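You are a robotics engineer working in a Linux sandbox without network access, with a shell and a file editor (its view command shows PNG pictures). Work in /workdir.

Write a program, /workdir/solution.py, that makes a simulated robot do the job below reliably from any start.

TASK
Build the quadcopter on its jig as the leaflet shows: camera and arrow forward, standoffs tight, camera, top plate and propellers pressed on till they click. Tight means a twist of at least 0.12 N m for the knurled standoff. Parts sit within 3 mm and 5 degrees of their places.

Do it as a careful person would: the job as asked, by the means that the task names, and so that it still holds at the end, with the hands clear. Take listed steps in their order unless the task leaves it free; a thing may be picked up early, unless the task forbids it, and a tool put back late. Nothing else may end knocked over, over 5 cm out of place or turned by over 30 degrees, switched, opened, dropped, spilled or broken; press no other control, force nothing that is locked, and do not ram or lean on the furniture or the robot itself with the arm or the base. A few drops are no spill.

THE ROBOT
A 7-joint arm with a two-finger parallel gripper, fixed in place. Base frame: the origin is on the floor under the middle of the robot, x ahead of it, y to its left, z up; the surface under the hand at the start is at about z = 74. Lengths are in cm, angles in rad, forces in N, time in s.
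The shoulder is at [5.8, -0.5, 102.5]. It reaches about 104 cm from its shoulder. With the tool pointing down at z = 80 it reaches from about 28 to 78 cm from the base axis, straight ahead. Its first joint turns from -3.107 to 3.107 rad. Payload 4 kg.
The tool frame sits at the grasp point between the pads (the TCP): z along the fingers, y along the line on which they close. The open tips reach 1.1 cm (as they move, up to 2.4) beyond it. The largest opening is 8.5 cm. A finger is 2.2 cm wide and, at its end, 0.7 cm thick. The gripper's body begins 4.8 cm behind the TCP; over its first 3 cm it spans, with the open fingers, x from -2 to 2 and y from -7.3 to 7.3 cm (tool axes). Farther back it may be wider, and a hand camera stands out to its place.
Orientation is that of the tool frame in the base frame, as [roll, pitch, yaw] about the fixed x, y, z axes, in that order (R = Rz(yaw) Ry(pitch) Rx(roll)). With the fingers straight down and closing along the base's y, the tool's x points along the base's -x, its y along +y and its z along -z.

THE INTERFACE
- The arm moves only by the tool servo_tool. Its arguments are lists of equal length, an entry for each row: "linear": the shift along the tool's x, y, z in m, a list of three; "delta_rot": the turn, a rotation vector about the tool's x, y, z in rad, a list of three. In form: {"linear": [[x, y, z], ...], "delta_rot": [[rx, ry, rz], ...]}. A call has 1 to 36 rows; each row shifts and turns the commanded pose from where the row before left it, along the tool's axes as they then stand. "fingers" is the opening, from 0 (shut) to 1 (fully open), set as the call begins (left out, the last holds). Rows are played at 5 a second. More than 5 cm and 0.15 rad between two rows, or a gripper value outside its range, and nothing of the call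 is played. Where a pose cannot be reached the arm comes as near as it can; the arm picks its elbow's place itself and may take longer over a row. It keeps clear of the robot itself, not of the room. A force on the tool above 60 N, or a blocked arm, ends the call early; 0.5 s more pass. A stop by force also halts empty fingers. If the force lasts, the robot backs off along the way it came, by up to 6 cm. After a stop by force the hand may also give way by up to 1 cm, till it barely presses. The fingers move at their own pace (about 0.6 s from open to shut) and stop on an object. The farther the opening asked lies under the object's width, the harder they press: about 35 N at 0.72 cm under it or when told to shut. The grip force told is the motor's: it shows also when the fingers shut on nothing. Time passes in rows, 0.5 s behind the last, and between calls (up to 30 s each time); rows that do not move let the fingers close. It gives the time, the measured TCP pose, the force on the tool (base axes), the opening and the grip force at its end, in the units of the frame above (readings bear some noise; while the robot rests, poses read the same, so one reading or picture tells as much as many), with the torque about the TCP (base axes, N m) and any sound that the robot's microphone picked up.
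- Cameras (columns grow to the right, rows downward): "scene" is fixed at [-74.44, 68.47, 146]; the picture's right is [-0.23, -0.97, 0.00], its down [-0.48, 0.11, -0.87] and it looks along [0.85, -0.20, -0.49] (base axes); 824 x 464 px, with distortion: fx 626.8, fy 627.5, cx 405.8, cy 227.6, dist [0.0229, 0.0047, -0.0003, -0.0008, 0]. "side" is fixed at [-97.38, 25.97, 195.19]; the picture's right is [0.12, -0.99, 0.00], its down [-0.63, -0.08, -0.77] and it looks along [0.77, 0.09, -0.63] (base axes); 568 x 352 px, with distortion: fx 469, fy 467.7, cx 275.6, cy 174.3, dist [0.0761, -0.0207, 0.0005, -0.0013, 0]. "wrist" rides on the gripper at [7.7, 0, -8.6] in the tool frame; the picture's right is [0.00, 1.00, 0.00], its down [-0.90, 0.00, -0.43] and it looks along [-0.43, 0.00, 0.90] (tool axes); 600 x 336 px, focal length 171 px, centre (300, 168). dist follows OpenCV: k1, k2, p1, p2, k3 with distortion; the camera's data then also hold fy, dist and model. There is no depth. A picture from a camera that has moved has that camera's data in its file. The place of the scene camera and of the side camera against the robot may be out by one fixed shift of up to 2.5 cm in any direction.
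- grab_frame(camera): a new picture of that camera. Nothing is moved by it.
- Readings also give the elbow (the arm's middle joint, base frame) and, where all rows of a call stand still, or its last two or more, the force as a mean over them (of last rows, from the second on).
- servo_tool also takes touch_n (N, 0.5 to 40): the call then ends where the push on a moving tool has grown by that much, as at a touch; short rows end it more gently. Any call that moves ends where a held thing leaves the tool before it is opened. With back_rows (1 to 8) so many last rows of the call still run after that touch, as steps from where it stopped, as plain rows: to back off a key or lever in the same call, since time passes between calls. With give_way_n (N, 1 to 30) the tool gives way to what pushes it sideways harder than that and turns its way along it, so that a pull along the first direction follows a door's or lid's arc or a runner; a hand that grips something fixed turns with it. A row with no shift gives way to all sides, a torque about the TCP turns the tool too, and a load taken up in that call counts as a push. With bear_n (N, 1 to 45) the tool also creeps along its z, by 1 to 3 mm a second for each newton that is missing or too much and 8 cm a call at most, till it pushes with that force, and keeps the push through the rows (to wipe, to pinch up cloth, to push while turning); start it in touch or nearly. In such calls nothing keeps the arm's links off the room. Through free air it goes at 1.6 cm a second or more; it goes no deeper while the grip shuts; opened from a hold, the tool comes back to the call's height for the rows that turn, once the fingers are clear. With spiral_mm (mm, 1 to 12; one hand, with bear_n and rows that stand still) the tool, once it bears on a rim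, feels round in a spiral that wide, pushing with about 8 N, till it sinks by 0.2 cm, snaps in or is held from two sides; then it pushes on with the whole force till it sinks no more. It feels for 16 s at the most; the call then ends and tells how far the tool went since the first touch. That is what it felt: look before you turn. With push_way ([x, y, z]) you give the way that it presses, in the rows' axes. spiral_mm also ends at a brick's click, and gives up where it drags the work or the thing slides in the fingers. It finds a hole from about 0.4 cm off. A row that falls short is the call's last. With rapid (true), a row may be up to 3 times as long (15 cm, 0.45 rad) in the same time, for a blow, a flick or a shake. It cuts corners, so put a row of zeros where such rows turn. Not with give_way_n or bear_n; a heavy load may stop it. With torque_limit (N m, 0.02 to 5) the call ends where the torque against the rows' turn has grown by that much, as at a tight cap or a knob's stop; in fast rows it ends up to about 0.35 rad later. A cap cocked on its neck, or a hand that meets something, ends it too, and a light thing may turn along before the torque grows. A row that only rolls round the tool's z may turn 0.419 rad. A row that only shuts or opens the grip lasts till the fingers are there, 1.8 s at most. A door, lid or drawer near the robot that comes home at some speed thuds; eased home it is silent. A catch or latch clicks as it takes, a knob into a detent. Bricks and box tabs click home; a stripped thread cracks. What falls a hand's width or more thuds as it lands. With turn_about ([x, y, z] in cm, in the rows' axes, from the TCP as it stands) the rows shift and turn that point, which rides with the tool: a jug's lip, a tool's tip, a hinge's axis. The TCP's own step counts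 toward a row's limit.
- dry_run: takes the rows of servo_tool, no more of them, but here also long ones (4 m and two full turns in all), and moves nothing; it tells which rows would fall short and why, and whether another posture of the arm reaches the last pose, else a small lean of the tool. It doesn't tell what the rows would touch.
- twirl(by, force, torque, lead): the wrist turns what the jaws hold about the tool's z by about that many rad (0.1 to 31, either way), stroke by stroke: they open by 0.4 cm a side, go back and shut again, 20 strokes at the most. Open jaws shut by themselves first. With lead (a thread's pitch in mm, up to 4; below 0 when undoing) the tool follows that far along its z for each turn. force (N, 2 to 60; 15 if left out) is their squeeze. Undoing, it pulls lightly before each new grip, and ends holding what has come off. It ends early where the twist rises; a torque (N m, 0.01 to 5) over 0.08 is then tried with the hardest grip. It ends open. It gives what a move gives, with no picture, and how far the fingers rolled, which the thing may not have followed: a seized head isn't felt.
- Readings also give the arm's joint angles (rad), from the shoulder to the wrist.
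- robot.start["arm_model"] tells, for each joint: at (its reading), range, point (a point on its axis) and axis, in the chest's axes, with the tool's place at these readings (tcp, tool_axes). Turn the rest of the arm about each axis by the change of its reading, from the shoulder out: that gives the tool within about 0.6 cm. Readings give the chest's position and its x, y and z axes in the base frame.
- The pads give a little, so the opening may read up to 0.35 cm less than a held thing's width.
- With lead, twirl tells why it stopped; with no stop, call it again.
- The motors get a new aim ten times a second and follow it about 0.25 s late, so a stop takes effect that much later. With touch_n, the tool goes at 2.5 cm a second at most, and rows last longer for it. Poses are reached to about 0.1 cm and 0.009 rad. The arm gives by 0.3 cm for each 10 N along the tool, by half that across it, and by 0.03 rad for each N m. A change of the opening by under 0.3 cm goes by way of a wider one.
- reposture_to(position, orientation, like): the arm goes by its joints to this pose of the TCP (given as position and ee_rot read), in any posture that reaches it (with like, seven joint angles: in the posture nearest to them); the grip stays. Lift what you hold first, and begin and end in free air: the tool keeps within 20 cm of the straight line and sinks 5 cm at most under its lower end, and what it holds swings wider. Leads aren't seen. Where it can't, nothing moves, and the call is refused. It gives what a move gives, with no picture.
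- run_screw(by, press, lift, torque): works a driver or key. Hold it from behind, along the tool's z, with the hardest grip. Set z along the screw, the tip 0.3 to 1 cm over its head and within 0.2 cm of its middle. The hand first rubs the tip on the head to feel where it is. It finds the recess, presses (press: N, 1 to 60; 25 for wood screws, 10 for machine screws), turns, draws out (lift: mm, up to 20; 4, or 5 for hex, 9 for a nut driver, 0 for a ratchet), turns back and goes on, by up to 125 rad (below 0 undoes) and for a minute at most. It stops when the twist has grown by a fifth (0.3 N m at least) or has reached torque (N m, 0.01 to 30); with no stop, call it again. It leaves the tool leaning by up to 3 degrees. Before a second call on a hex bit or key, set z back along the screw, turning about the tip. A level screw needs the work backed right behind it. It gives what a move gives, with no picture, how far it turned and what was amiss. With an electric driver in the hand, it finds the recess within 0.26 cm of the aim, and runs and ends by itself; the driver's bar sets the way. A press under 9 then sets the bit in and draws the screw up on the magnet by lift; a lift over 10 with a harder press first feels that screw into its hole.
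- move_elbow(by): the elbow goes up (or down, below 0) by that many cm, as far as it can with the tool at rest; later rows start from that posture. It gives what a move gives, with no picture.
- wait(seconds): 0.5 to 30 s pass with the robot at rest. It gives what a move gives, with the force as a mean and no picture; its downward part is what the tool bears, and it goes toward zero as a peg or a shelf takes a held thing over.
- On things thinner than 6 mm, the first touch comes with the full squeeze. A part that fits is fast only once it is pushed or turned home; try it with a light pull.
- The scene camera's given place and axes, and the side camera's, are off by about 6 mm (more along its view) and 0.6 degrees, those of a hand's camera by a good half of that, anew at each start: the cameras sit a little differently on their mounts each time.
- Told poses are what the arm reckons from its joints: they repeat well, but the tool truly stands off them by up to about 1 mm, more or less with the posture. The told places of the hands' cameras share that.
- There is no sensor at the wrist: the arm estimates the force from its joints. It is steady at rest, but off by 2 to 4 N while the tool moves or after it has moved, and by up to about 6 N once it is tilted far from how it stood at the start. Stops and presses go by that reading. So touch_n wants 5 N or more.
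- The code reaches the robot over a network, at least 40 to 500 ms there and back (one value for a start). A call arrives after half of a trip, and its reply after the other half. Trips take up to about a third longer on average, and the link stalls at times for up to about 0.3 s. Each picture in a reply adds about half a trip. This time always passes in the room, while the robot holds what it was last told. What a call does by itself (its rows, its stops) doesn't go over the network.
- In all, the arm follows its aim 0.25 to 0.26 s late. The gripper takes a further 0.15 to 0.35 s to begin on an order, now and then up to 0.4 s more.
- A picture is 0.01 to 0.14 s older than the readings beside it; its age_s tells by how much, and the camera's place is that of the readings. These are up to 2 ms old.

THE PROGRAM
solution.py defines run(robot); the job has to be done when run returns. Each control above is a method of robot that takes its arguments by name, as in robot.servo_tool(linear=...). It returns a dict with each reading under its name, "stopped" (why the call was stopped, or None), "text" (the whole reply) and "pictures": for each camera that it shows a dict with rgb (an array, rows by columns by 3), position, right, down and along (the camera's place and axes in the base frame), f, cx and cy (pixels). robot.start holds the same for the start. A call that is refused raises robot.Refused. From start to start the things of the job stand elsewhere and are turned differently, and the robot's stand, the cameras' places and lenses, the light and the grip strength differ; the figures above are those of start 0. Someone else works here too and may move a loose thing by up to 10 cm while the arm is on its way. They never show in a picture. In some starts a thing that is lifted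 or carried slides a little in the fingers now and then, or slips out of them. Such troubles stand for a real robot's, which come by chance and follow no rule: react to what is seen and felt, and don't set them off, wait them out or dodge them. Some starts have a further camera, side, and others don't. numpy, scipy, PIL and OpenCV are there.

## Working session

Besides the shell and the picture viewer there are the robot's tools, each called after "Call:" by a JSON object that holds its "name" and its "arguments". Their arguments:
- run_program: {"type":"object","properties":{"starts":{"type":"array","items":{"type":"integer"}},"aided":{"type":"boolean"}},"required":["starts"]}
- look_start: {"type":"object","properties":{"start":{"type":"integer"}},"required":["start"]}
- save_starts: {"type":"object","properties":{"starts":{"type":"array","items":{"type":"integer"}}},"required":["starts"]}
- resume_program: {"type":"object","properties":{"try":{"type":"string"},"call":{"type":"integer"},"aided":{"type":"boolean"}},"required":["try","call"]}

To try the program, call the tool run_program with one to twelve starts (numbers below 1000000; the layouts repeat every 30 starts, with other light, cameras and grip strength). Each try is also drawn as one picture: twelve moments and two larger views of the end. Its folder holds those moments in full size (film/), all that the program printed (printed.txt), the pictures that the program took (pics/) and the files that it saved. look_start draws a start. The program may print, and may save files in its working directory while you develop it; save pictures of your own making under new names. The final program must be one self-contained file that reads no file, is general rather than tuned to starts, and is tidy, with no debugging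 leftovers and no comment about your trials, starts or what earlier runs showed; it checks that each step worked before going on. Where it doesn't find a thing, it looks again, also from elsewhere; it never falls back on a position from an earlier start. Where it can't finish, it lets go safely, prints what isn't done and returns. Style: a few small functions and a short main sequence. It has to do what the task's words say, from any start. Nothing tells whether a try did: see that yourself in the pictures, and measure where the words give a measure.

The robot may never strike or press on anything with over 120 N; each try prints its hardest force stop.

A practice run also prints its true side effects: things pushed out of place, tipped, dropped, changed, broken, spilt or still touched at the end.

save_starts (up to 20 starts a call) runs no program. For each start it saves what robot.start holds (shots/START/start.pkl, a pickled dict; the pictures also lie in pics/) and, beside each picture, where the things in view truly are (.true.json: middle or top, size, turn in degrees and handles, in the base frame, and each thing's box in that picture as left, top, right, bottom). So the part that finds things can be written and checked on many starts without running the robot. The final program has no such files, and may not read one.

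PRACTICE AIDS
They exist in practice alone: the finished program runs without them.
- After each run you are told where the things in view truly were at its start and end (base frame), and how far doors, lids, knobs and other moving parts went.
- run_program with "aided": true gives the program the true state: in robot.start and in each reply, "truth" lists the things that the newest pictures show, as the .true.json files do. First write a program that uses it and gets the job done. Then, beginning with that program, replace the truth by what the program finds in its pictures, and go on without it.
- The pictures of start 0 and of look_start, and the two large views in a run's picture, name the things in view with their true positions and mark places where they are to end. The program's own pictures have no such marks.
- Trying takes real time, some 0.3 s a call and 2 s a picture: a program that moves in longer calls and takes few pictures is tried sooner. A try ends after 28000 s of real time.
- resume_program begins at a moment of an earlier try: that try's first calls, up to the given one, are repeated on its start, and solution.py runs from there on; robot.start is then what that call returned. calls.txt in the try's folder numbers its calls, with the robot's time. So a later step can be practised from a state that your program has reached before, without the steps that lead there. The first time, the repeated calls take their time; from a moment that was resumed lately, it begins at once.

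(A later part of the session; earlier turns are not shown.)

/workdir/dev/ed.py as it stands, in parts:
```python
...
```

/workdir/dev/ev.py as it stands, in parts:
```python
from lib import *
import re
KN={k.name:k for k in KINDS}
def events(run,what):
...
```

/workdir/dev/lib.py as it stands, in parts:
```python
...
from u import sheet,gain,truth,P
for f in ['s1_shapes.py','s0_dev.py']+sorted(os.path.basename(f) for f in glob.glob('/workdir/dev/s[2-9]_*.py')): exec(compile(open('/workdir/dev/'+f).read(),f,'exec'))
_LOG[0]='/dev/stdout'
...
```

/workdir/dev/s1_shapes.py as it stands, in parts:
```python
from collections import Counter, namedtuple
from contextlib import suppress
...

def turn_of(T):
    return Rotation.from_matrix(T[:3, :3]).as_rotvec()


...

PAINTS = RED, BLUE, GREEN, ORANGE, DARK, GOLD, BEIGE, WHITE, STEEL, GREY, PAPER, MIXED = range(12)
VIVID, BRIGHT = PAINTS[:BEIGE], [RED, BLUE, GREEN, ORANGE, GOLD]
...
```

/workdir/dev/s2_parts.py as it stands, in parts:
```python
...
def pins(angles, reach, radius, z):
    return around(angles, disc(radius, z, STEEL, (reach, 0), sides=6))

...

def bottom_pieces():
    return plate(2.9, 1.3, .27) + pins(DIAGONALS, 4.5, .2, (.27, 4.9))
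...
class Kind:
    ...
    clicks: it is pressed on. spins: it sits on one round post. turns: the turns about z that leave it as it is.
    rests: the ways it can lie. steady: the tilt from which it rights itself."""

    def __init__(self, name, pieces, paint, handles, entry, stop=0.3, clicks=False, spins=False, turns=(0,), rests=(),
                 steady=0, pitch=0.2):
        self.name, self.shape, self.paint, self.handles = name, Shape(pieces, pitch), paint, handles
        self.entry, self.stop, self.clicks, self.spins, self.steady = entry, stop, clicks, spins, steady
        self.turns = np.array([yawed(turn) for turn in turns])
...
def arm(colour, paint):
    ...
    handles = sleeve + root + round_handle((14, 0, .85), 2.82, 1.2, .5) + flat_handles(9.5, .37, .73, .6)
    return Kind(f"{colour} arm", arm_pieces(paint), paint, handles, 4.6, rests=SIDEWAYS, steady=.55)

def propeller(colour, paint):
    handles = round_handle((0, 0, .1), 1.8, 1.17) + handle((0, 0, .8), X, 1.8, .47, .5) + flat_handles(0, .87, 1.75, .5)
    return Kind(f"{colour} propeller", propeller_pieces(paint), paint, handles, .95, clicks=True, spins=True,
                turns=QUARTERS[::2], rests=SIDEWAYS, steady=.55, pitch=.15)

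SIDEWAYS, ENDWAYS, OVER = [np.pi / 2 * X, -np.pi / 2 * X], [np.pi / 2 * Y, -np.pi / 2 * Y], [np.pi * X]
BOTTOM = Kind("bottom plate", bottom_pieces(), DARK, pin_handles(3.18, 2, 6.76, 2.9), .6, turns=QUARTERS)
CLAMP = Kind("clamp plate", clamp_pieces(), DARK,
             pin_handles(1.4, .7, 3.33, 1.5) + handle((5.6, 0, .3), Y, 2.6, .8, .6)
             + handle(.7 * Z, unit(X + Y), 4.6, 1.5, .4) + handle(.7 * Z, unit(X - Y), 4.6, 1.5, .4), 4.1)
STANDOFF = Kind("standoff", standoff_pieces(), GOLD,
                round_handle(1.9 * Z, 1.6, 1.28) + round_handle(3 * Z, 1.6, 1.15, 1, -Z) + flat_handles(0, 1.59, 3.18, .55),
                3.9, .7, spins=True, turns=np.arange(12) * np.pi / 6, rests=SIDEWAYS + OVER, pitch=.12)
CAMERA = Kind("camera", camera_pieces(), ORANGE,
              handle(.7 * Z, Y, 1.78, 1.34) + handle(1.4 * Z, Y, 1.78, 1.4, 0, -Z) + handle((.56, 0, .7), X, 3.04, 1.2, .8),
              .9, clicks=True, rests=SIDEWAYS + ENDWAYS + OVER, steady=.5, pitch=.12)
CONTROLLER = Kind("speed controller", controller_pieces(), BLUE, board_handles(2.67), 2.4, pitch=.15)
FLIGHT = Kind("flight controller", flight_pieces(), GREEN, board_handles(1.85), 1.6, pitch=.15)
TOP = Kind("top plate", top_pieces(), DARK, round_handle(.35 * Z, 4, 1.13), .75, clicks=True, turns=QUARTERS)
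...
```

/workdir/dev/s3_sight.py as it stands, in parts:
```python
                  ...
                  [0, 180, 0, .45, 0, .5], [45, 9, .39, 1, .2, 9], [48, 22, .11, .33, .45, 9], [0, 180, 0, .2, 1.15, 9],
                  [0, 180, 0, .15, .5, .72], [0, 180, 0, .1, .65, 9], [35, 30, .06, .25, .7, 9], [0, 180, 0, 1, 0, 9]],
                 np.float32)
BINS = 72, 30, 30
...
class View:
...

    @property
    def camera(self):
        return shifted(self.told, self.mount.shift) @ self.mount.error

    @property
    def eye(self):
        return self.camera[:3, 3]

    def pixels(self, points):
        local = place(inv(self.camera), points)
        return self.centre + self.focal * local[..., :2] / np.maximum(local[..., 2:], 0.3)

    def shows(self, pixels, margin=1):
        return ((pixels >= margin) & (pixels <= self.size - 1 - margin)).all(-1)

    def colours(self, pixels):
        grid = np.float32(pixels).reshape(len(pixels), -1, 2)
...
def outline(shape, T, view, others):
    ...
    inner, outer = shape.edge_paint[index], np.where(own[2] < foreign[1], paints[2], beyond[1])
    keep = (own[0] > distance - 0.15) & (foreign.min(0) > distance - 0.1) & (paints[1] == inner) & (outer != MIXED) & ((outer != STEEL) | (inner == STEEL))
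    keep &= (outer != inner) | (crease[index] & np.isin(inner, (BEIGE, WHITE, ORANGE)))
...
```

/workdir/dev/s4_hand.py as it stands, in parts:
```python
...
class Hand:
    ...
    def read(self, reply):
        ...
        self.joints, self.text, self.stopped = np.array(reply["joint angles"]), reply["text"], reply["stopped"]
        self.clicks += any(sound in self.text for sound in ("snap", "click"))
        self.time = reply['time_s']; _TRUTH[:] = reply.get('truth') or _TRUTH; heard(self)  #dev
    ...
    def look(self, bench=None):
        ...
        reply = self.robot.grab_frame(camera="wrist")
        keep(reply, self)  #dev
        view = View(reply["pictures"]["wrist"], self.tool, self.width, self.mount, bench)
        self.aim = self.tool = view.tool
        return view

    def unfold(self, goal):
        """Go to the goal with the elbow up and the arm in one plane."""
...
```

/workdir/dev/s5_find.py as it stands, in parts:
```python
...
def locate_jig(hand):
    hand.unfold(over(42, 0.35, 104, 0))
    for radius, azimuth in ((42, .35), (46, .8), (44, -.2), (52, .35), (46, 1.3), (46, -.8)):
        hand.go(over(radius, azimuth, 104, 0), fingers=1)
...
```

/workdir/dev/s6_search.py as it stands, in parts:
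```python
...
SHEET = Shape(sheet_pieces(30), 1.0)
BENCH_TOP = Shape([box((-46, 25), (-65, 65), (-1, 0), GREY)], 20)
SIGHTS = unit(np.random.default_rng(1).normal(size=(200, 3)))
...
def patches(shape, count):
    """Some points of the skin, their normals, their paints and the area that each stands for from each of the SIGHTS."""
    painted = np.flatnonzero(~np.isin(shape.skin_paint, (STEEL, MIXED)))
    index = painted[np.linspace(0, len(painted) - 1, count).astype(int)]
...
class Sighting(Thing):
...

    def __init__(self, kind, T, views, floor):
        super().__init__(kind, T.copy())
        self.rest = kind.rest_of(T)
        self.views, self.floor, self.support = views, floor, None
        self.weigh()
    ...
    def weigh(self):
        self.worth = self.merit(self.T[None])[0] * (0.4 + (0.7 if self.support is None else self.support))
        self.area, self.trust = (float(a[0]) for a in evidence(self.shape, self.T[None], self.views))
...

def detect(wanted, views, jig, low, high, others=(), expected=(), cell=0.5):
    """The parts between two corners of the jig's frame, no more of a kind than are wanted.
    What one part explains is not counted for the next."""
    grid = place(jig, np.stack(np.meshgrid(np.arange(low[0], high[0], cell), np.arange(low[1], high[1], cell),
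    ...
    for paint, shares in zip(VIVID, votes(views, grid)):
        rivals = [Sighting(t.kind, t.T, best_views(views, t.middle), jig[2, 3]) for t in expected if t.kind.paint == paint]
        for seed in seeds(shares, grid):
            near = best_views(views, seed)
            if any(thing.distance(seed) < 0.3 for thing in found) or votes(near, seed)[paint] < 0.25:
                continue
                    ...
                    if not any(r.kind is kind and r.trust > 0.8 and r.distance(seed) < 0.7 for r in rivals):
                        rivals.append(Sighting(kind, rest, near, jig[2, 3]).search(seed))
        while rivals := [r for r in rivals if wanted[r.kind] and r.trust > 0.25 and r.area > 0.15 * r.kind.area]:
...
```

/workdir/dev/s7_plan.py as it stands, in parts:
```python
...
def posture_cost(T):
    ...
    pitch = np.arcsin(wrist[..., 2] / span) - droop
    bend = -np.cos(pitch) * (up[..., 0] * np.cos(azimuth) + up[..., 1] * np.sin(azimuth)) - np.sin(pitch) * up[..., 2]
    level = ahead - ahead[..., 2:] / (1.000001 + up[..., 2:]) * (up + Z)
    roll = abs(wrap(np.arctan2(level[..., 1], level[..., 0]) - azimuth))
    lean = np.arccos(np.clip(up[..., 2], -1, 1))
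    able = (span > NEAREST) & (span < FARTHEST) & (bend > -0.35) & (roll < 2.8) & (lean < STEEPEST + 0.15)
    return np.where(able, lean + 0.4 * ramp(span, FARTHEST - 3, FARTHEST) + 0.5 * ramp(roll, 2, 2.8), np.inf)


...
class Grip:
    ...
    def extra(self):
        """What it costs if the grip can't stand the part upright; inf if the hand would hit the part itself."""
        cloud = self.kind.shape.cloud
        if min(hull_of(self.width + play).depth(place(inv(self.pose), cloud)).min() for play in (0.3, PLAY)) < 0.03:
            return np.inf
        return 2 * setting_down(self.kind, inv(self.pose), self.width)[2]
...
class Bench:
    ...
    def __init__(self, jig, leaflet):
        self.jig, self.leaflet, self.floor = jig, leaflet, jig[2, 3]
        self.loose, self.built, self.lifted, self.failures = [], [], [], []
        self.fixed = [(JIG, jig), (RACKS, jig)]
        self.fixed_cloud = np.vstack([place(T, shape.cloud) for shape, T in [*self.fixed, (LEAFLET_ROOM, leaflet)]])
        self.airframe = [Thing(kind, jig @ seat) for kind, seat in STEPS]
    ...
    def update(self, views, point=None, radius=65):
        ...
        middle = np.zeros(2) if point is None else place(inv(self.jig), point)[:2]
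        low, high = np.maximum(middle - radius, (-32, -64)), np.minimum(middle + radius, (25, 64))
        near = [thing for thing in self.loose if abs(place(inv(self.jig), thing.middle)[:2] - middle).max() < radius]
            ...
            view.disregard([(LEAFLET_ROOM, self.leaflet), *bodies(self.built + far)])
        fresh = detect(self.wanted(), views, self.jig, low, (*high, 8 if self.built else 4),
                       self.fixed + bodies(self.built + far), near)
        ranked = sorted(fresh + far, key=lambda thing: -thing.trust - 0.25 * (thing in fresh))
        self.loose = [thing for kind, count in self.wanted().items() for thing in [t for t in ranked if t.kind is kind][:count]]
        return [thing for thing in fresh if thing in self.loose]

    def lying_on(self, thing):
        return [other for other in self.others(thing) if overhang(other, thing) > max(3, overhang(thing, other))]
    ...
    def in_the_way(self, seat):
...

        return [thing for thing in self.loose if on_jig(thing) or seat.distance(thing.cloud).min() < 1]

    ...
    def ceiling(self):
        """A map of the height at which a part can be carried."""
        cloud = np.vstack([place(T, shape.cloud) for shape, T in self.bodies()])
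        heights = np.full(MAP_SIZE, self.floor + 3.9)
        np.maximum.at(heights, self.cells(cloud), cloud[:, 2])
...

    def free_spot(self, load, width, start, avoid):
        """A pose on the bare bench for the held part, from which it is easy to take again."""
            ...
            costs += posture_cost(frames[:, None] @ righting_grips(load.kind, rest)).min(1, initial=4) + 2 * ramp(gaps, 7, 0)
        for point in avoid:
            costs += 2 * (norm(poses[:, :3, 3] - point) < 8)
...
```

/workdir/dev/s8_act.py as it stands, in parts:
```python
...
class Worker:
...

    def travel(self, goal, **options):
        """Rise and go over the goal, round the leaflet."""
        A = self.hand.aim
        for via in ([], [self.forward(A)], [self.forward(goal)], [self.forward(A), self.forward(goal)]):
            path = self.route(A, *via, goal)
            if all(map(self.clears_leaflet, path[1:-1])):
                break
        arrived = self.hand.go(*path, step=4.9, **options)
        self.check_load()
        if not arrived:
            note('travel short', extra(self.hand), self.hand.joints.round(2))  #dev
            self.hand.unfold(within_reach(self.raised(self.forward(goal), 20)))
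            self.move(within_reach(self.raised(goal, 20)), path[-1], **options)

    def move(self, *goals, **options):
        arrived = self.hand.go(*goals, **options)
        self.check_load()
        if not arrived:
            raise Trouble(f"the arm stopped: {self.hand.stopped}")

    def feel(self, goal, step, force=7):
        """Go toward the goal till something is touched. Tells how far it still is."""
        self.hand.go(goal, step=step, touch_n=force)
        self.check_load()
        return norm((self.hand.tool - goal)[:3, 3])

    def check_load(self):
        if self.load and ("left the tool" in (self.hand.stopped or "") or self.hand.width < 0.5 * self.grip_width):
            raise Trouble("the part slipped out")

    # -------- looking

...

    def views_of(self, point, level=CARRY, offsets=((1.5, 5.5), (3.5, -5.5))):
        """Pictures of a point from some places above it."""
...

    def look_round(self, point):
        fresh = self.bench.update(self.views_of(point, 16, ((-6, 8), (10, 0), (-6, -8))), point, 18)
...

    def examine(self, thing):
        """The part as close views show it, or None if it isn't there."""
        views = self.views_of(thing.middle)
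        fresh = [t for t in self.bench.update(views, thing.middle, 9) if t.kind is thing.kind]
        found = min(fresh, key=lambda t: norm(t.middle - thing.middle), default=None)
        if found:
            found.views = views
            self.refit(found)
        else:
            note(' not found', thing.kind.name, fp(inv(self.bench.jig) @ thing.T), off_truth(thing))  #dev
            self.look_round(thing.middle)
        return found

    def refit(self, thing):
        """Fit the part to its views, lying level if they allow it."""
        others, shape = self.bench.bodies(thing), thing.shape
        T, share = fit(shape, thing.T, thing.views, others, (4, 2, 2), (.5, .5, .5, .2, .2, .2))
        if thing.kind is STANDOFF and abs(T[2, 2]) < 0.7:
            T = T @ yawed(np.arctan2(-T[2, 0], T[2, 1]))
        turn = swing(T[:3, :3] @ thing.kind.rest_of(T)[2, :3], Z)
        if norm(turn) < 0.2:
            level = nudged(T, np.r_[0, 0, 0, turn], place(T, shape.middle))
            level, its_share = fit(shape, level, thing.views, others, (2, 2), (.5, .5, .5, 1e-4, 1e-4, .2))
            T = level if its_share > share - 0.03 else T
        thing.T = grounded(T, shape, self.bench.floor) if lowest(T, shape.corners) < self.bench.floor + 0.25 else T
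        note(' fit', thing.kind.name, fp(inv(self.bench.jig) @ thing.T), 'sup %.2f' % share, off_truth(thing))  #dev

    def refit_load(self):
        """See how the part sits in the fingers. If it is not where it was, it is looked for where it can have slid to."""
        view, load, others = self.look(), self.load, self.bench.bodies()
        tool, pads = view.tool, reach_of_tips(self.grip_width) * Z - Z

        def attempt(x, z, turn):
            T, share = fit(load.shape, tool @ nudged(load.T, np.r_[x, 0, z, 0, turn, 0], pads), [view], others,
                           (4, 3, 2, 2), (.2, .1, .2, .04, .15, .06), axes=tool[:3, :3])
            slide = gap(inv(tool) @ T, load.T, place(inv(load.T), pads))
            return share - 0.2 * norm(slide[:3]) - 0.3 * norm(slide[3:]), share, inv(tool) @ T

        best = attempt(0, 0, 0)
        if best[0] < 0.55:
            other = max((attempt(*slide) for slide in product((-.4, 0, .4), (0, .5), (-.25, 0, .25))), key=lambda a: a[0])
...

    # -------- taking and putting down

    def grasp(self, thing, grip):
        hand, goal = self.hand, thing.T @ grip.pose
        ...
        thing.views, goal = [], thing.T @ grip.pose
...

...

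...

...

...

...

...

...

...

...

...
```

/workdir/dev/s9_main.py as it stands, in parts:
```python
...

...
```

```bash
cd /workdir/dev
cat > e1.py <<'E'
from ed import *
# --- paints: drop STEEL
sub('s1_shapes.py','WHITE, STEEL, GREY, PAPER, MIXED = range(12)','WHITE, GREY, PAPER, MIXED = range(11)')
sub('s1_shapes.py','''def turn_of(T):''','''def about(point, turns):
    return [pose(point, turn) @ pose(-point) for turn in turns]


def turn_of(T):''')
sub('s2_parts.py','disc(radius, z, STEEL,','disc(radius, z, MIXED,')
sub('s3_sight.py','''[0, 180, 0, .15, .5, .72], [0, 180, 0, .1, .65, 9], [35, 30, .06, .25, .7, 9], [0, 180, 0, 1, 0, 9]],
                 np.float32)''','''[0, 180, 0, .1, .65, 9], [35, 30, .06, .25, .7, 9], [0, 180, 0, 1, 0, 9]], np.float32)''')
sub('s3_sight.py',' & (outer != MIXED) & ((outer != STEEL) | (inner == STEEL))',' & (outer != MIXED)')
sub('s6_search.py','~np.isin(shape.skin_paint, (STEEL, MIXED))','shape.skin_paint != MIXED')
# --- kinds
sub('s2_parts.py','''    rests: the ways it can lie. steady: the tilt from which it rights itself."""''','''    rests: the ways it can lie. steady: the tilt from which it rights itself. guises: poses that look much like it."""''')
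sub('s2_parts.py','steady=0, pitch=0.2):','steady=0, guises=(), pitch=0.2):')
sub('s2_parts.py','self.entry, self.stop, self.clicks, self.spins, self.steady = entry, stop, clicks, spins, steady','self.entry, self.stop, self.clicks, self.spins = entry, stop, clicks, spins\n        self.steady, self.guises = steady, guises')
sub('s2_parts.py','''4.6, rests=SIDEWAYS, steady=.55)''','''4.6, rests=SIDEWAYS, steady=.55,
                guises=[pose(x * X) for x in (-1.2, -.6, .6, 1.2)])''')
sub('s2_parts.py','''    handles = round_handle((0, 0, .1), 1.8, 1.17) + handle((0, 0, .8), X, 1.8, .47, .5) + flat_handles(0, .87, 1.75, .5)
''','''    hub = round_handle(.1 * Z, 1.8, 1.17) + handle(.8 * Z, X, 1.8, .47, .5) + handle(1.2 * Z, Y, 1.8, 1.2, .5, -Z)
    handles = hub + flat_handles(0, .87, 1.75, .5)
''')
sub('s2_parts.py','''turns=QUARTERS[::2], rests=SIDEWAYS, steady=.55, pitch=.15)''','''turns=QUARTERS[::2], rests=SIDEWAYS + [2.28 * X, -2.28 * X] + OVER, steady=.35,
                guises=about(.6 * Z, np.outer(np.arange(1, 8) * np.pi / 4, X)), pitch=.15)''')
sub('s2_parts.py','''BOTTOM = Kind(''','''TURNED = [yawed(quarter) for quarter in QUARTERS[1:]]
CUBE = [turn for turn in Rotation.create_group("O").as_rotvec() if norm(turn) > 1]
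BOTTOM = Kind(''')
sub('s2_parts.py','''unit(X - Y), 4.6, 1.5, .4), 4.1)''','''unit(X - Y), 4.6, 1.5, .4), 4.1, guises=TURNED)''')
sub('s2_parts.py','''rests=SIDEWAYS + OVER, pitch=.12)''','''rests=SIDEWAYS + OVER,
                guises=about(1.59 * Z, OVER), pitch=.12)''')
sub('s2_parts.py','''steady=.5, pitch=.12)''','''steady=.5, guises=about(1.02 * Z, CUBE), pitch=.12)''')
sub('s2_parts.py','2.4, pitch=.15)','2.4, guises=TURNED, pitch=.15)')
sub('s2_parts.py','1.6, pitch=.15)','1.6, guises=TURNED, pitch=.15)')
sub('s2_parts.py','''def bottom_pieces():''','''def clutter_pieces():
    """The room that the goggles and the tape measure take up, at the back of the bench."""
    return [box((-44, -27), (-59, -40), (0, 7), GREY), box((-47, -31), (45, 61), (0, 8), GREY)]


def bottom_pieces():''')
# --- hand
sub('s4_hand.py','''self.clicks += any(sound in self.text for sound in ("snap", "click"))''','''self.clicks += bool(re.search("heard:.*(snap|click)", self.text))''')
sub('s1_shapes.py','from collections import','import re\nfrom collections import')
cut('s4_hand.py','    def unfold(self, goal):',None,'''    @property
    def twisted(self):
        return abs(self.joints[2]) > 0.7 or abs(self.joints[4]) > 1.3 or abs(self.joints[6]) > 3

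    def unfold(self, goal):
        """Go to the goal with the elbow up and the arm in one plane. Tells whether the arm could."""
        like = [bearing(goal), 0.4, 0, 1.4, 0, 1.3, wrap(lean_and_heading(goal)[1] - bearing(goal))]
        angles = Rotation.from_matrix(goal[:3, :3]).as_euler("xyz")
        try:
            self.read(self.robot.reposture_to(position=goal[:3, 3].tolist(), orientation=angles.tolist(), like=like))
        except self.robot.Refused:
            note('refused', self.joints.round(2), str(__import__('sys').exc_info()[1])[:200])  #dev
            return False
        self.aim = self.tool
        return True
''')
sub('s4_hand.py','''        keep(reply, self)  #dev
''','''        keep(reply, self)  #dev
        if self.twisted: note(' joints', self.joints.round(2))  #dev
''')
# --- search
sub('s6_search.py','''BENCH_TOP = Shape([box((-46, 25), (-65, 65), (-1, 0), GREY)], 20)''','''CLUTTER, BENCH_TOP = Shape(clutter_pieces(), 1.5), Shape([box((-32, 26), (-65, 65), (-1, 4), GREY)], 20)''')
sub('s6_search.py','''    def __init__(self, kind, T, views, floor):
        super().__init__(kind, T.copy())
        self.rest = kind.rest_of(T)
''','''    def __init__(self, kind, T, views, floor, odds):
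        super().__init__(kind, T.copy())
        self.rest, self.odds = kind.rest_of(T), odds
''')
sub('s6_search.py','''self.worth = self.merit(self.T[None])[0] * (0.4''','''self.worth = self.odds * self.merit(self.T[None])[0] * (0.4''')
sub('s6_search.py','''def detect(wanted, views, jig, low, high, others=(), expected=(), cell=0.5):
    """The parts between two corners of the jig's frame, no more of a kind than are wanted.
    What one part explains is not counted for the next."""''','''def detect(wanted, views, jig, low, high, others=(), expected=(), unlikely=(), cell=0.5):
    """The parts between two corners of the jig's frame, no more of a kind than are wanted.
    What one part explains is not counted for the next."""
    def guess(kind, T, point):
        return Sighting(kind, T, best_views(views, point), jig[2, 3], 0.7 if kind in unlikely else 1)
''')
sub('s6_search.py','''[Sighting(t.kind, t.T, best_views(views, t.middle), jig[2, 3]) for t in expected if t.kind.paint == paint]''','''[guess(thing.kind, thing.T, thing.middle) for thing in expected if thing.kind.paint == paint]''')
sub('s6_search.py','''            near = best_views(views, seed)
            if any(thing.distance(seed) < 0.3 for thing in found) or votes(near, seed)[paint] < 0.25:''','''            if any(thing.distance(seed) < 0.3 for thing in found) or votes(best_views(views, seed), seed)[paint] < 0.25:''')
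sub('s6_search.py','Sighting(kind, rest, near, jig[2, 3]).search(seed)','guess(kind, rest, seed).search(seed)')
open('s6_search.py','a').write('''

def identify(thing, views, others, floor, bonus=0.0):
    """Fit the part's pose and those that look like it. Gives the best of them and its support."""
    def rated(start, head_start=0.0):
        T, share = fit(thing.shape, start, views, others, (5, 3, 2, 2), (.5, .5, .5, .2, .2, .2))
        cloud = place(T, thing.shape.cloud)
        height = cloud[:, 2].min() - floor
        air = min(height, *(shape.depth(place(inv(P), cloud)).min() for shape, P in others if overlap(shape, P, cloud)), 9)
        return share + head_start - 0.3 * ramp(air, 0.2, 0.5) - 0.3 * ramp(-height, 0.2, 0.5), T, share

    return max([rated(thing.T, bonus), *(rated(thing.T @ guise) for guise in thing.kind.guises)], key=lambda r: r[0])[1:]


def overlap(shape, T, cloud):
    return norm(cloud - place(T, shape.middle)).min() < shape.radius + 1
''')
# --- plan
sub('s7_plan.py','''    bend = -np.cos(pitch) * (up[..., 0] * np.cos(azimuth) + up[..., 1] * np.sin(azimuth)) - np.sin(pitch) * up[..., 2]
    level = ahead - ahead[..., 2:] / (1.000001 + up[..., 2:]) * (up + Z)
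    roll = abs(wrap(np.arctan2(level[..., 1], level[..., 0]) - azimuth))
    lean = np.arccos(np.clip(up[..., 2], -1, 1))
    able = (span > NEAREST) & (span < FARTHEST) & (bend > -0.35) & (roll < 2.8) & (lean < STEEPEST + 0.15)
    return np.where(able, lean + 0.4 * ramp(span, FARTHEST - 3, FARTHEST) + 0.5 * ramp(roll, 2, 2.8), np.inf)
''','''    flat = (up[..., 0] + 1j * up[..., 1]) * np.exp(-1j * azimuth)
    wrist_bend = (flat.real + 1j * up[..., 2]) * -np.exp(-1j * pitch)
    level = ahead - ahead[..., 2:] / (1.000001 + up[..., 2:]) * (up + Z)
    heading = wrap(np.arctan2(level[..., 1], level[..., 0]) - azimuth)
    lean = np.arccos(np.clip(up[..., 2], -1, 1))
    roll = np.maximum(abs(heading), abs(heading - flat.imag) + 0.4 * lean)
    able = (span > NEAREST) & (span < FARTHEST) & (wrist_bend.real > -0.35) & (roll < 2.8) & (lean < STEEPEST + 0.15)
    strain = 0.4 * ramp(span, FARTHEST - 3, FARTHEST) + 0.5 * ramp(roll, 2, 2.8) + 0.8 * ramp(wrist_bend.imag, -0.1, 0.3)
    return np.where(able, lean + strain, np.inf)
''')
sub('s7_plan.py','''        cloud = self.kind.shape.cloud
        if min(hull_of(self.width + play).depth(place(inv(self.pose), cloud)).min() for play in (0.3, PLAY)) < 0.03:
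''','''        cloud = place(inv(self.pose), self.kind.shape.cloud)
        if any(hull_of(self.width + play).depth(cloud).min() < room for play, room in ((0, -.05), (.3, .03), (PLAY, .03))):
''')
sub('s7_plan.py','''self.loose, self.built, self.lifted, self.failures = [], [], [], []''','''self.loose, self.built, self.lifted, self.failures, self.doubts, self.bad_spots = [], [], [], [], [], []''')
sub('s7_plan.py','''        self.fixed_cloud = np.vstack([place(T, shape.cloud) for shape, T in [*self.fixed, (LEAFLET_ROOM, leaflet)]])''','''        self.fixed_cloud = np.vstack([place(T, shape.cloud) for shape, T in [*self.fixed, (LEAFLET_ROOM, leaflet)]])''')
sub('s7_plan.py','''np.maximum(middle - radius, (-32, -64))''','''np.maximum(middle - radius, (-30, -64))''')
sub('s7_plan.py','''        fresh = detect(self.wanted(), views, self.jig, low, (*high, 8 if self.built else 4),
                       self.fixed + bodies(self.built + far), near)
        ranked = sorted(fresh + far, key=lambda thing: -thing.trust - 0.25 * (thing in fresh))
''','''        unseen = self.wanted() - Counter(thing.kind for thing in far if thing.trust > 0.4)
        fresh = detect(self.wanted(), views, self.jig, low, (*high, 8 if self.built else 4),
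                       self.fixed + bodies(self.built + far), near, [kind for kind in self.wanted() if not unseen[kind]])
        ranked = sorted(fresh + far, key=lambda thing: self.doubted(thing) - thing.trust - 0.25 * (thing in fresh))
''')
sub('s7_plan.py','''    def lying_on(self, thing):''','''    def doubted(self, thing):
        """Whether close views have twice failed to show such a part here."""
        return sum(doubt.kind is thing.kind and norm(doubt.middle - thing.middle) < 2.5 for doubt in self.doubts) > 1

    def lying_on(self, thing):''')
sub('s7_plan.py','''        return [thing for thing in self.loose if on_jig(thing) or seat.distance(thing.cloud).min() < 1]''','''        return [t for t in self.loose if (on_jig(t) or seat.distance(t.cloud).min() < 1) and not self.doubted(t)]''')
sub('s7_plan.py','''for shape, T in self.bodies()])
        heights''','''for shape, T in [*self.bodies(), (CLUTTER, self.jig)]])
        heights''')
sub('s7_plan.py','def free_spot(self, load, width, start, avoid):','def free_spot(self, load, width, start):')
sub('s7_plan.py','for point in avoid:','for point in self.bad_spots:')
E
python3 e1.py; grep -n "STEEL" s*.py; python3 - <<'E'
import sys; sys.path.insert(0,'/workdir/dev')
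from lib import *
for r,z,out,side,roll in ((45,76,0,0,0),(27,76,0,0,0),(55,92,.9,0,0),(45,92,0,.9,1.5),(45,92,0,-.9,1.5),(80,76,.6,0,0),(45,76,-.6,0,0),(60,76,.6,0,0)):
    o=polar(1,.3); T=tool_pose(over(r,.3,z,0)[:3,3],.3+roll,out*np.cross(o,Z)+side*o); print(r,z,out,side,roll,posture_cost(T).round(2))
E
```

```text
45 76 0 0 0 0.0
27 76 0 0 0 0.0
55 92 0.9 0 0 1.7
45 92 0 0.9 1.5 inf
45 92 0 -0.9 1.5 0.9
80 76 0.6 0 0 0.6
45 76 -0.6 0 0 0.6
60 76 0.6 0 0 1.26
```

```bash
cd /workdir/dev; cat > e2.py <<'E'
from ed import *
sub('s7_plan.py','roll = np.maximum(abs(heading), abs(heading - flat.imag) + 0.4 * lean)','roll = abs(heading - 0.4 * flat.imag) + 0.4 * lean')
sub('s5_find.py','''    hand.unfold(over(42, 0.35, 104, 0))
''','''    any(hand.unfold(over(radius, 0.35, z, 0)) for radius, z in ((42, 104), (45, 115), (55, 110)))
''')
f='s8_act.py'
cut(f,'    def travel(self, goal, **options):','    def move(self','''    def travel(self, goal, **options):
        """Rise and go over the goal, round the leaflet."""
        for _ in range(2):
            A = self.hand.aim
            for via in ([], [self.forward(A)], [self.forward(goal)], [self.forward(A), self.forward(goal)]):
                path = self.route(A, *via, goal)
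                if all(map(self.clears_leaflet, path[1:-1])):
                    break
            arrived = self.hand.go(*path, step=4.9, **options)
            self.check_load()
            if arrived:
                return
            note('travel short', extra(self.hand), self.hand.joints.round(2))  #dev
            self.straighten()
        raise Trouble("the arm does not get there")

    def straighten(self):
        """Rise, and bring the elbow up and the wrist back from its stops."""
        hand = self.hand
        hand.go(self.raised(hand.aim, CARRY + 3))
        hand.play([hand.aim @ yawed(share * hand.joints[6]) for share in np.linspace(0, 0.15, 5)])
        for level, lean in ((18, 0), (28, 0), (38, 1.1)):
            hand.go(within_reach(self.raised(self.forward(hand.aim), level)))
            ahead = bearing(hand.aim)
            upright = over(45, ahead, self.bench.floor + level + 6, 0)
            if hand.unfold(tool_pose(upright[:3, 3], ahead, polar(lean, ahead - np.pi / 2))):
                break
        note(' straight', hand.joints.round(2))  #dev
        self.check_load()

''')
cut(f,'    def check_load(self):','    # -------- looking','''    @property
    def slipped(self):
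        return "left the tool" in (self.hand.stopped or "") or self.hand.width < 0.5 * self.grip_width

    def check_load(self):
        if self.load and self.slipped:
            raise Trouble("the part slipped out")

''')
cut(f,'    def views_of(self','    def look_round','''    def viewpoint(self, T, point):
        """The pose, shifted till the leaflet neither touches the hand nor hides the point."""
        leaflet = self.bench.leaflet
        side = place(inv(leaflet), point)[1]
        way = leaflet[:3, 1] * np.sign(side) if abs(side) > 22 else leaflet[:3, 0]
        for shift in range(40):
            goal = within_reach(shifted(T, shift * way))
            sight = place(inv(leaflet), np.linspace(place(goal, LENS), point, 12)[:-2])
            if self.clears_leaflet(goal) and (shift > 10 or LEAFLET_ROOM.depth(sight).min() > 1):
                return goal
        return within_reach(self.forward(T))

    def views_of(self, point, level=CARRY, offsets=((0, 5.5), (10, 0), (0, -5.5))):
        """Pictures of a point from some places above it."""
        if self.hand.twisted:
            self.straighten()
        away = (point - SHOULDER) * [1, 1, 0]
        roll = np.clip(wrap(lean_and_heading(self.hand.aim)[1] - bearing(self.hand.aim)), -1.6, 1.6)
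        lean = np.interp(norm(away), (22, 32, 62, 90), (-.25, 0, 0, .7)) * np.cross(unit(away), Z)
        T = tool_pose(point, np.arctan2(away[1], away[0]) + roll, lean)
        views = []
        for x, y in offsets:
            self.travel(self.viewpoint(self.raised(T @ pose((-x, y, 0)), level, -T[:3, 2]), point), fingers=1)
            views.append(self.look())
        return views

''')
cut(f,'    def examine(self, thing):','    # -------- taking','''    def examine(self, thing):
        """The part as close views show it, or None if it isn't there."""
        bench, views = self.bench, self.views_of(thing.middle)
        fresh = bench.update(views, thing.middle, 9)
        found = min((t for t in fresh if t.kind is thing.kind), key=lambda t: norm(t.middle - thing.middle), default=thing)
        needed = 0.3 if found in fresh else 0.55 if all(t.distance(thing.middle) > 0.3 for t in fresh) else np.inf
        found.views, bench.loose = views, bench.others(found)
        if needed < 1 and self.refit(found) > needed:
            bench.loose.append(found)
            return found
        note(' not found', thing.kind.name, fp(inv(self.bench.jig) @ thing.T), needed, off_truth(thing))  #dev
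        bench.doubts.append(Thing(thing.kind, thing.T))
        self.look_round(thing.middle)

    def refit(self, thing, bonus=0.0):
        """Fit the part to its views, lying level if they allow it. Gives the support."""
        others, shape, floor = self.bench.bodies(thing), thing.shape, self.bench.floor
        T, share = identify(thing, thing.views, others, floor, bonus)
        if thing.kind is STANDOFF and abs(T[2, 2]) < 0.7:
            T = T @ yawed(np.arctan2(-T[2, 0], T[2, 1]))
        turn = swing(T[:3, :3] @ thing.kind.rest_of(T)[2, :3], Z)
        if norm(turn) < 0.2:
            level = nudged(T, np.r_[0, 0, 0, turn], place(T, shape.middle))
            level, its_share = fit(shape, level, thing.views, others, (2, 2), (.5, .5, .5, 1e-4, 1e-4, .2))
            T = level if its_share > share - 0.03 else T
        thing.T = grounded(T, shape, floor) if lowest(T, shape.corners) < floor + 0.25 else T
        note(' fit', thing.kind.name, fp(inv(self.bench.jig) @ thing.T), 'sup %.2f' % share, off_truth(thing))  #dev
        return share

    def refit_load(self):
        """See how the part sits in the fingers. If it is not where it was, it is looked for where it can have slid to."""
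        view, load, others = self.look(), self.load, self.bench.bodies()
        tool, pads = view.tool, reach_of_tips(self.grip_width) * Z - Z
        down = unit(-tool[2, :3] * [1, 0, 1])

        def attempt(slide, swivel, spin=0):
            start = nudged(load.T, np.r_[slide * down, swivel * Y], pads) @ yawed(spin)
            T, share = fit(load.shape, tool @ start, [view], others, (4, 3, 2, 2), (.2, .1, .2, .04, .15, .06), axes=tool[:3, :3])
            off = gap(inv(tool) @ T, load.T, place(inv(load.T), pads))
            return share - 0.2 * norm(off[:3]) - 0.3 * norm(off[3:]), share, inv(tool) @ T

        best = attempt(0, 0)
        if best[0] < 0.55:
            slides = [*product((0, .4, .8), (-.5, -.25, 0, .25, .5)), (0, 0, -.25), (0, 0, .25)]
            other = max((attempt(*slide) for slide in slides), key=lambda a: a[0])
            note('  wide %.2f %.2f' % (best[0], other[0]))  #dev
            best = other if other[0] > best[0] + 0.1 else best
        note(' held', fm(gap(best[2], load.T, load.shape.middle)), 'sup %.2f w %.2f' % (best[1], self.hand.width), off_truth(Thing(load.kind, tool @ best[2])))  #dev
        if best[1] < 0.2:
            raise Trouble("the part is not seen in the fingers")
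        load.T = best[2]

''')
cut(f,'    def grasp(self','        self.bench.failures.append(goal)','''    def approach(self, thing, grip):
        """Bring the fingers over the part and look at it once more. Gives the pose of the tool on it."""
        goal = thing.T @ grip.pose
        back, top = -goal[:3, 2], thing.cloud[:, 2].max() - self.bench.floor
        self.travel(self.raised(goal, CARRY, back), fingers=min(1, (grip.width + PLAY) / 8.5))
        self.move(self.raised(shifted(goal, 3 * back), top + 0.5, back), step=2.5)
        view, before = self.look(), thing.T
        edges = Edges(thing.shape, before, view, self.bench.bodies(thing), 3)
        note(' hover col %.2f sup %.2f n %d' % (evidence(thing.shape, thing.T[None], [view])[1][0], support([edges], thing.T), len(edges.points)))  #dev
        if evidence(thing.shape, before[None], [view])[1][0] < 0.1 or support([edges], before) < 0.22:
            raise Trouble("the part has moved")
        thing.views.append(view)
        self.refit(thing, 0.05)
        thing.views = []
        if norm(turn_of(thing.T @ inv(before))) > 0.7:
            raise Trouble("the part lies otherwise")
        return thing.T @ grip.pose

    def grasp(self, thing, grip):
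        hand, goal = self.hand, self.approach(thing, grip)
        back = -goal[:3, 2]
''')
cut(f,'    def put_aside(self','    # -------- fitting','''    def put_aside(self, look=True):
        """Stand the held part on a free spot."""
        bench = self.bench
        spot = bench.free_spot(self.load, self.grip_width, self.hand.aim[:3, 3])
        bench.bad_spots.append(spot[:3, 3])
        self.travel(spot @ inv(self.load.T))
        if look:
            self.refit_load()
        goal = self.raised(spot @ inv(self.load.T), 0)
        spare = lowest(goal, hull_of(self.grip_width).corners) - bench.floor
        self.move(shifted(goal, 2.5 * Z), step=2.5)
        if self.feel(shifted(goal, 0.4 * Z), 0.5) > 0.6:
            raise Trouble("the spot is taken")
        self.feel(shifted(goal, -np.clip(spare, 0.1, 0.6) * Z), 0.12, 6)
        note(' aside', fp(inv(self.bench.jig) @ spot), fm(gap(self.hand.tool @ self.load.T, spot, np.zeros(3))), self.hand.force.round(0))  #dev
        bench.bad_spots.pop()
        bench.loose.append(self.let_go())

    def recover(self):
        """Get the hand free and empty, and see what lies under it."""
        for _ in range(3):
            with suppress(Trouble):
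                if self.load and not self.slipped:
                    return self.put_aside(look=False)
        if self.load and not self.slipped:
            self.hand.go(shifted(self.hand.aim, (self.bench.floor - lowest(self.hand.aim, self.points())) * Z), step=0.5, touch_n=7)
        point = place(self.hand.tool @ self.load.T, self.load.shape.middle) if self.load else self.hand.tool[:3, 3].copy()
        point[2] = self.bench.floor + 1
        if self.load:
            self.let_go()
        self.withdraw()
        with suppress(Trouble):
            self.look_round(point)

''')
cut(f,'        if self.height(seat) > kind.stop:','    def thread(','''        for _ in range(3):
            before = self.height(seat)
            if before > kind.stop:
                self.bear(20 if kind.clicks else 10, 3, spiral_mm=3)
                note(' after', fm(gap(self.hand.tool @ self.load.T, seat, np.zeros(3))))  #dev
            if self.height(seat) > before - 0.2:
                break
        return self.height(seat) <= kind.stop

''')
cut(f,'    def click(self','    def tighten(','''    def click(self, seat, clicks):
        """Press till a click has been heard. Without one, the part has to stand a light pull."""
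        for force in (15, 25, 35):
            if self.hand.clicks == clicks:
                self.bear(force, 8)
                note(' pressed', fm(gap(self.hand.tool @ self.load.T, seat, np.zeros(3))))  #dev
        if self.hand.clicks == clicks and self.feel(shifted(self.hand.aim, 0.9 * Z), 0.1) < 0.2:
            raise Trouble("the part does not click")

    def centre(self, seat):
        """Take up the play of the arm that the held propeller is on. Gives the propeller's pose."""
        here, jig = (self.hand.tool @ self.load.T)[:3, 3], self.bench.jig
        off = (min((place(jig, polar(14, a)) for a in DIAGONALS), key=lambda p: norm(p - here)) - here) * [1, 1, 0]
        if norm(off) > 0.15:
            self.feel(shifted(self.hand.aim, off), 0.06)
            note(' centre', (off * 10).round(1), self.hand.force.round(0), extra(self.hand))  #dev
        return shifted(seat, (self.hand.tool @ self.load.T - seat)[:3, 3] * [1, 1, 0])

''')
cut(f,'    def confirm(self',None,'''    def confirm(self, thing):
        """Check that a part sits on its seat, the right way round."""
        views, others = [self.look()], self.bench.bodies()
        for _ in range(2):
            T, share = fit(thing.shape, thing.T, views, others, (5, 3, 2), (.3, .3, .3, .1, .1, .1))
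            off = gap(T, thing.T, thing.shape.middle)
            rival = max((fit(thing.shape, T @ guise, views, others, (3, 2))[1] for guise in thing.kind.guises), default=0)
            note(' end', fm(off), 'sup %.2f rival %.2f col %.2f' % (share, rival, evidence(thing.shape, thing.T[None], views)[1][0]), off_truth(thing))  #dev
            if share > max(0.35, rival - 0.06) and norm(off[:3]) < 0.28 and norm(off[3:5 if thing.kind is STANDOFF else 6]) < 0.08:
                return self.bench.built.append(thing)
            views = views + self.views_of(thing.middle) if len(views) == 1 else views
        raise Trouble("the part is not on its seat")

    def install(self, thing, plan):
        """Take the part to its seat, unless it is there already, and make it fast."""
        self.grasp(thing, plan.grip)
        clicks, seat = self.hand.clicks, plan.seat
        if not (sits_over(thing, seat) and self.lower(seat)):
            self.lift()
            self.thread(seat)
        if thing.kind.clicks:
            self.click(seat, clicks)
        if thing.kind in PROPELLERS:
            seat = self.centre(seat)
        if thing.kind is STANDOFF:
            self.tighten(seat)
        self.let_go()
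        self.confirm(Thing(thing.kind, seat))

    def find_seat(self, seat, carriers):
        """Move a seat to where the part that carries it is: the airframe has some play."""
        carrier = min((t for t in self.bench.built if t.kind in carriers), key=lambda t: norm(t.middle - seat.middle))
        views = self.views_of(seat.middle)
        T, share = fit(carrier.shape, carrier.T, views, self.bench.bodies(carrier), (4, 3, 2), (.05, .05, .05, 1e-4, 1e-4, .05))
        note(' seat', fm(gap(T, carrier.T, place(inv(carrier.T), seat.middle))), 'sup %.2f' % share)  #dev
        if share > 0.4:
            seat.T, carrier.T = shifted(seat.T, (T @ inv(carrier.T) @ seat.T - seat.T)[:3, 3] * [1, 1, 0]), T
''')
f='s9_main.py'
sub(f,'''        if any(thing.kind is kind for thing in bench.loose):''','''        if any(thing.kind is kind and not bench.doubted(thing) for thing in bench.loose):''')
sub(f,'''key=lambda thing: 50 * len(bench.lying_on(thing)) + norm(thing.middle - bench.jig[:3, 3]))''','''key=lambda t: 200 * bench.doubted(t) + 50 * len(bench.lying_on(t)) + norm(t.middle - bench.jig[:3, 3]))''')
sub(f,'''            if seat.kind in PROPELLERS and not tries:
                worker.find_motor(seat)
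''','''            if seat.kind in (CAMERA, *PROPELLERS) and tries % 4 == 0:
                worker.find_seat(seat, [CLAMP] if seat.kind is CAMERA else ARMS)
''')
E
python3 e2.py; ./mk.sh; OMP_NUM_THREADS=1 timeout 500 python3 th.py 014
```

```text
1873 ../solution.py
14 54 blue arm sup 0.46 [-1. -1.  2. -0.] wide 0.42 0.42|held [-0.2 0.4 -1.4 -0.6 1.6 0.1] sup 0.45 w 0.84
14 55 blue arm sup 0.80 [ 4.  0. -4. -2.] held [0.4 0.1 -0.1 0.5 -0.1 0.3] sup 0.80 w 0.84
2 73 red arm sup 0.84 [-3.  0.  2. -2.] held [0.6 0.0 -0.4 0.8 -1.5 0.2] sup 0.84 w 2.75
2 141 camera sup 0.66 [ -2.  -1.   2. -89.] held [1.4 0.6 -0.9 0.1 -0.9 1.4] sup 0.66 w 3.07
2 142 camera sup 0.72 [ -4.   0.   5. -86.] held [1.5 -0.1 0.6 1.1 0.9 0.1] sup 0.73 w 3.07
2 143 camera sup 0.81 [ -4.   0.   5. -88.] held [-0.0 -0.1 0.1 0.8 -0.2 0.3] sup 0.81 w 3.07
2 144 camera sup 0.80 [ -4.  -1.   4. -88.] held [-0.0 -0.1 0.0 0.4 0.1 0.3] sup 0.75 w 3.07
2 167 flight controller sup 0.43 [-1.  1.  0.  2.] wide 0.40 0.40|held [-0.3 -0.1 -0.6 0.3 2.1 0.3] sup 0.43 w 3.68
2 168 flight controller sup 0.44 [ 0. -1.  1. -1.] wide 0.46 0.46|held [0.3 -0.0 -0.0 0.2 -1.0 0.0] sup 0.47 w 3.68
24 26 blue arm sup 0.69 [-6.  1.  0.  5.] held [-1.5 -0.9 -0.8 0.7 -2.5 0.1] sup 0.68 w 1.89
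24 27 blue arm sup 0.73 [-4.  1.  2. -4.] held [-1.6 0.2 -0.9 1.1 -0.0 0.1] sup 0.74 w 1.89
26 26 blue arm sup 0.55 [-9.  0. -3.  1.] wide 0.51 0.54|held [1.2 -0.5 1.5 0.3 -0.6 -0.3] sup 0.56 w 1.85
26 73 red arm sup 0.78 [ 1.  0. -3.  2.] held [-0.2 -0.0 1.5 -0.6 -2.4 0.1] sup 0.78 w 1.85
26 150 standoff sup 0.74 [-3. -0. -1. 14.] wide 0.37 0.66|held [3.1 -0.2 1.6 -0.2 13.5 -0.4] sup 0.75 w 1.55
26 151 standoff sup 0.75 [  0.  -0.  -4. -12.] held [-0.1 -0.1 0.2 -0.1 -0.4 -0.0] sup 0.74 w 1.55
26 190 flight controller sup 0.41 [ 0.  0. -1.  1.] wide 0.39 0.40|held [-0.3 0.6 -0.0 0.4 0.8 0.2] sup 0.41 w 3.67
26 191 flight controller sup 0.48 [-0.  0. -1. -1.] wide 0.46 0.46|held [0.1 0.1 -0.1 -0.2 0.3 -0.0] sup 0.46 w 3.67
8 49 blue arm sup 0.54 [-7.  2. -3.  5.] wide 0.48 0.48|held [0.8 -0.5 1.9 1.5 -1.5 0.1] sup 0.54 w 1.95
9 100 standoff sup 0.71 [ 3. -0.  0. 14.] wide 0.39 0.66|held [-3.9 0.5 -0.9 0.6 -14.5 0.8] sup 0.77 w 1.56
9 101 standoff sup 0.84 [  7.   0.  -3. -14.] held [0.5 0.1 -0.7 0.1 -0.8 0.1] sup 0.84 w 1.56
arm 113 mean [-0.06 -0.02 -0.18  0.17  0.86] sd [0.74 0.5  0.64 1.05 0.07] minsup [0.46 0.64 0.66]
propeller 47 mean [ 0.07 -0.05 -0.5   0.33  0.83] sd [0.84 0.54 0.91 1.12 0.1 ] minsup [0.51 0.55 0.64]
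bottom plate 22 mean [ 0.24  0.01 -0.52  0.12  0.85] sd [0.69 0.6  0.59 0.24 0.08] minsup [0.73 0.74 0.74]
clamp plate 22 mean [ 0.31  0.08 -0.53  0.11  0.87] sd [0.49 0.57 0.29 0.37 0.06] minsup [0.71 0.77 0.82]
standoff 91 mean [ 0.3  -0.   -0.51  0.28  0.8 ] sd [0.53 0.59 0.5  0.57 0.07] minsup [0.57 0.57 0.59]
camera 27 mean [-0.04  0.28  0.55  0.3   0.77] sd [0.68 0.64 0.66 1.73 0.07] minsup [0.61 0.66 0.68]
speed controller 16 mean [ 0.11 -0.09 -0.17  0.07  0.79] sd [0.66 0.44 0.8  0.5  0.06] minsup [0.64 0.71 0.74]
flight controller 16 mean [-0.06  0.06 -0.13  0.27  0.59] sd [0.43 0.48 0.47 0.86 0.1 ] minsup [0.41 0.43 0.44]
top plate 16 mean [ 0.38 -0.1  -0.11  0.19  0.67] sd [0.53 0.39 0.5  0.49 0.09] minsup [0.52 0.55 0.57]
```

```bash
cd /workdir/dev; cat > t1.py <<'E'
from ev import *
L=[]
for s,n in ((26,150),(26,151),(9,100),(9,101)):
    d=rd('014',s); v=lv(d,n); st=lv(d,n-(n%2)).state; t=things(st['load'])[0]; T=v.tool@t.T
    L.append(label(overlay(v,[(t.shape,T)],place(T,t.shape.middle),2.6,size=330),(s,n)))
sheet(L,4,'/tmp/a.png')
E
OMP_NUM_THREADS=1 python3 t1.py
```

```text
(no output)
```

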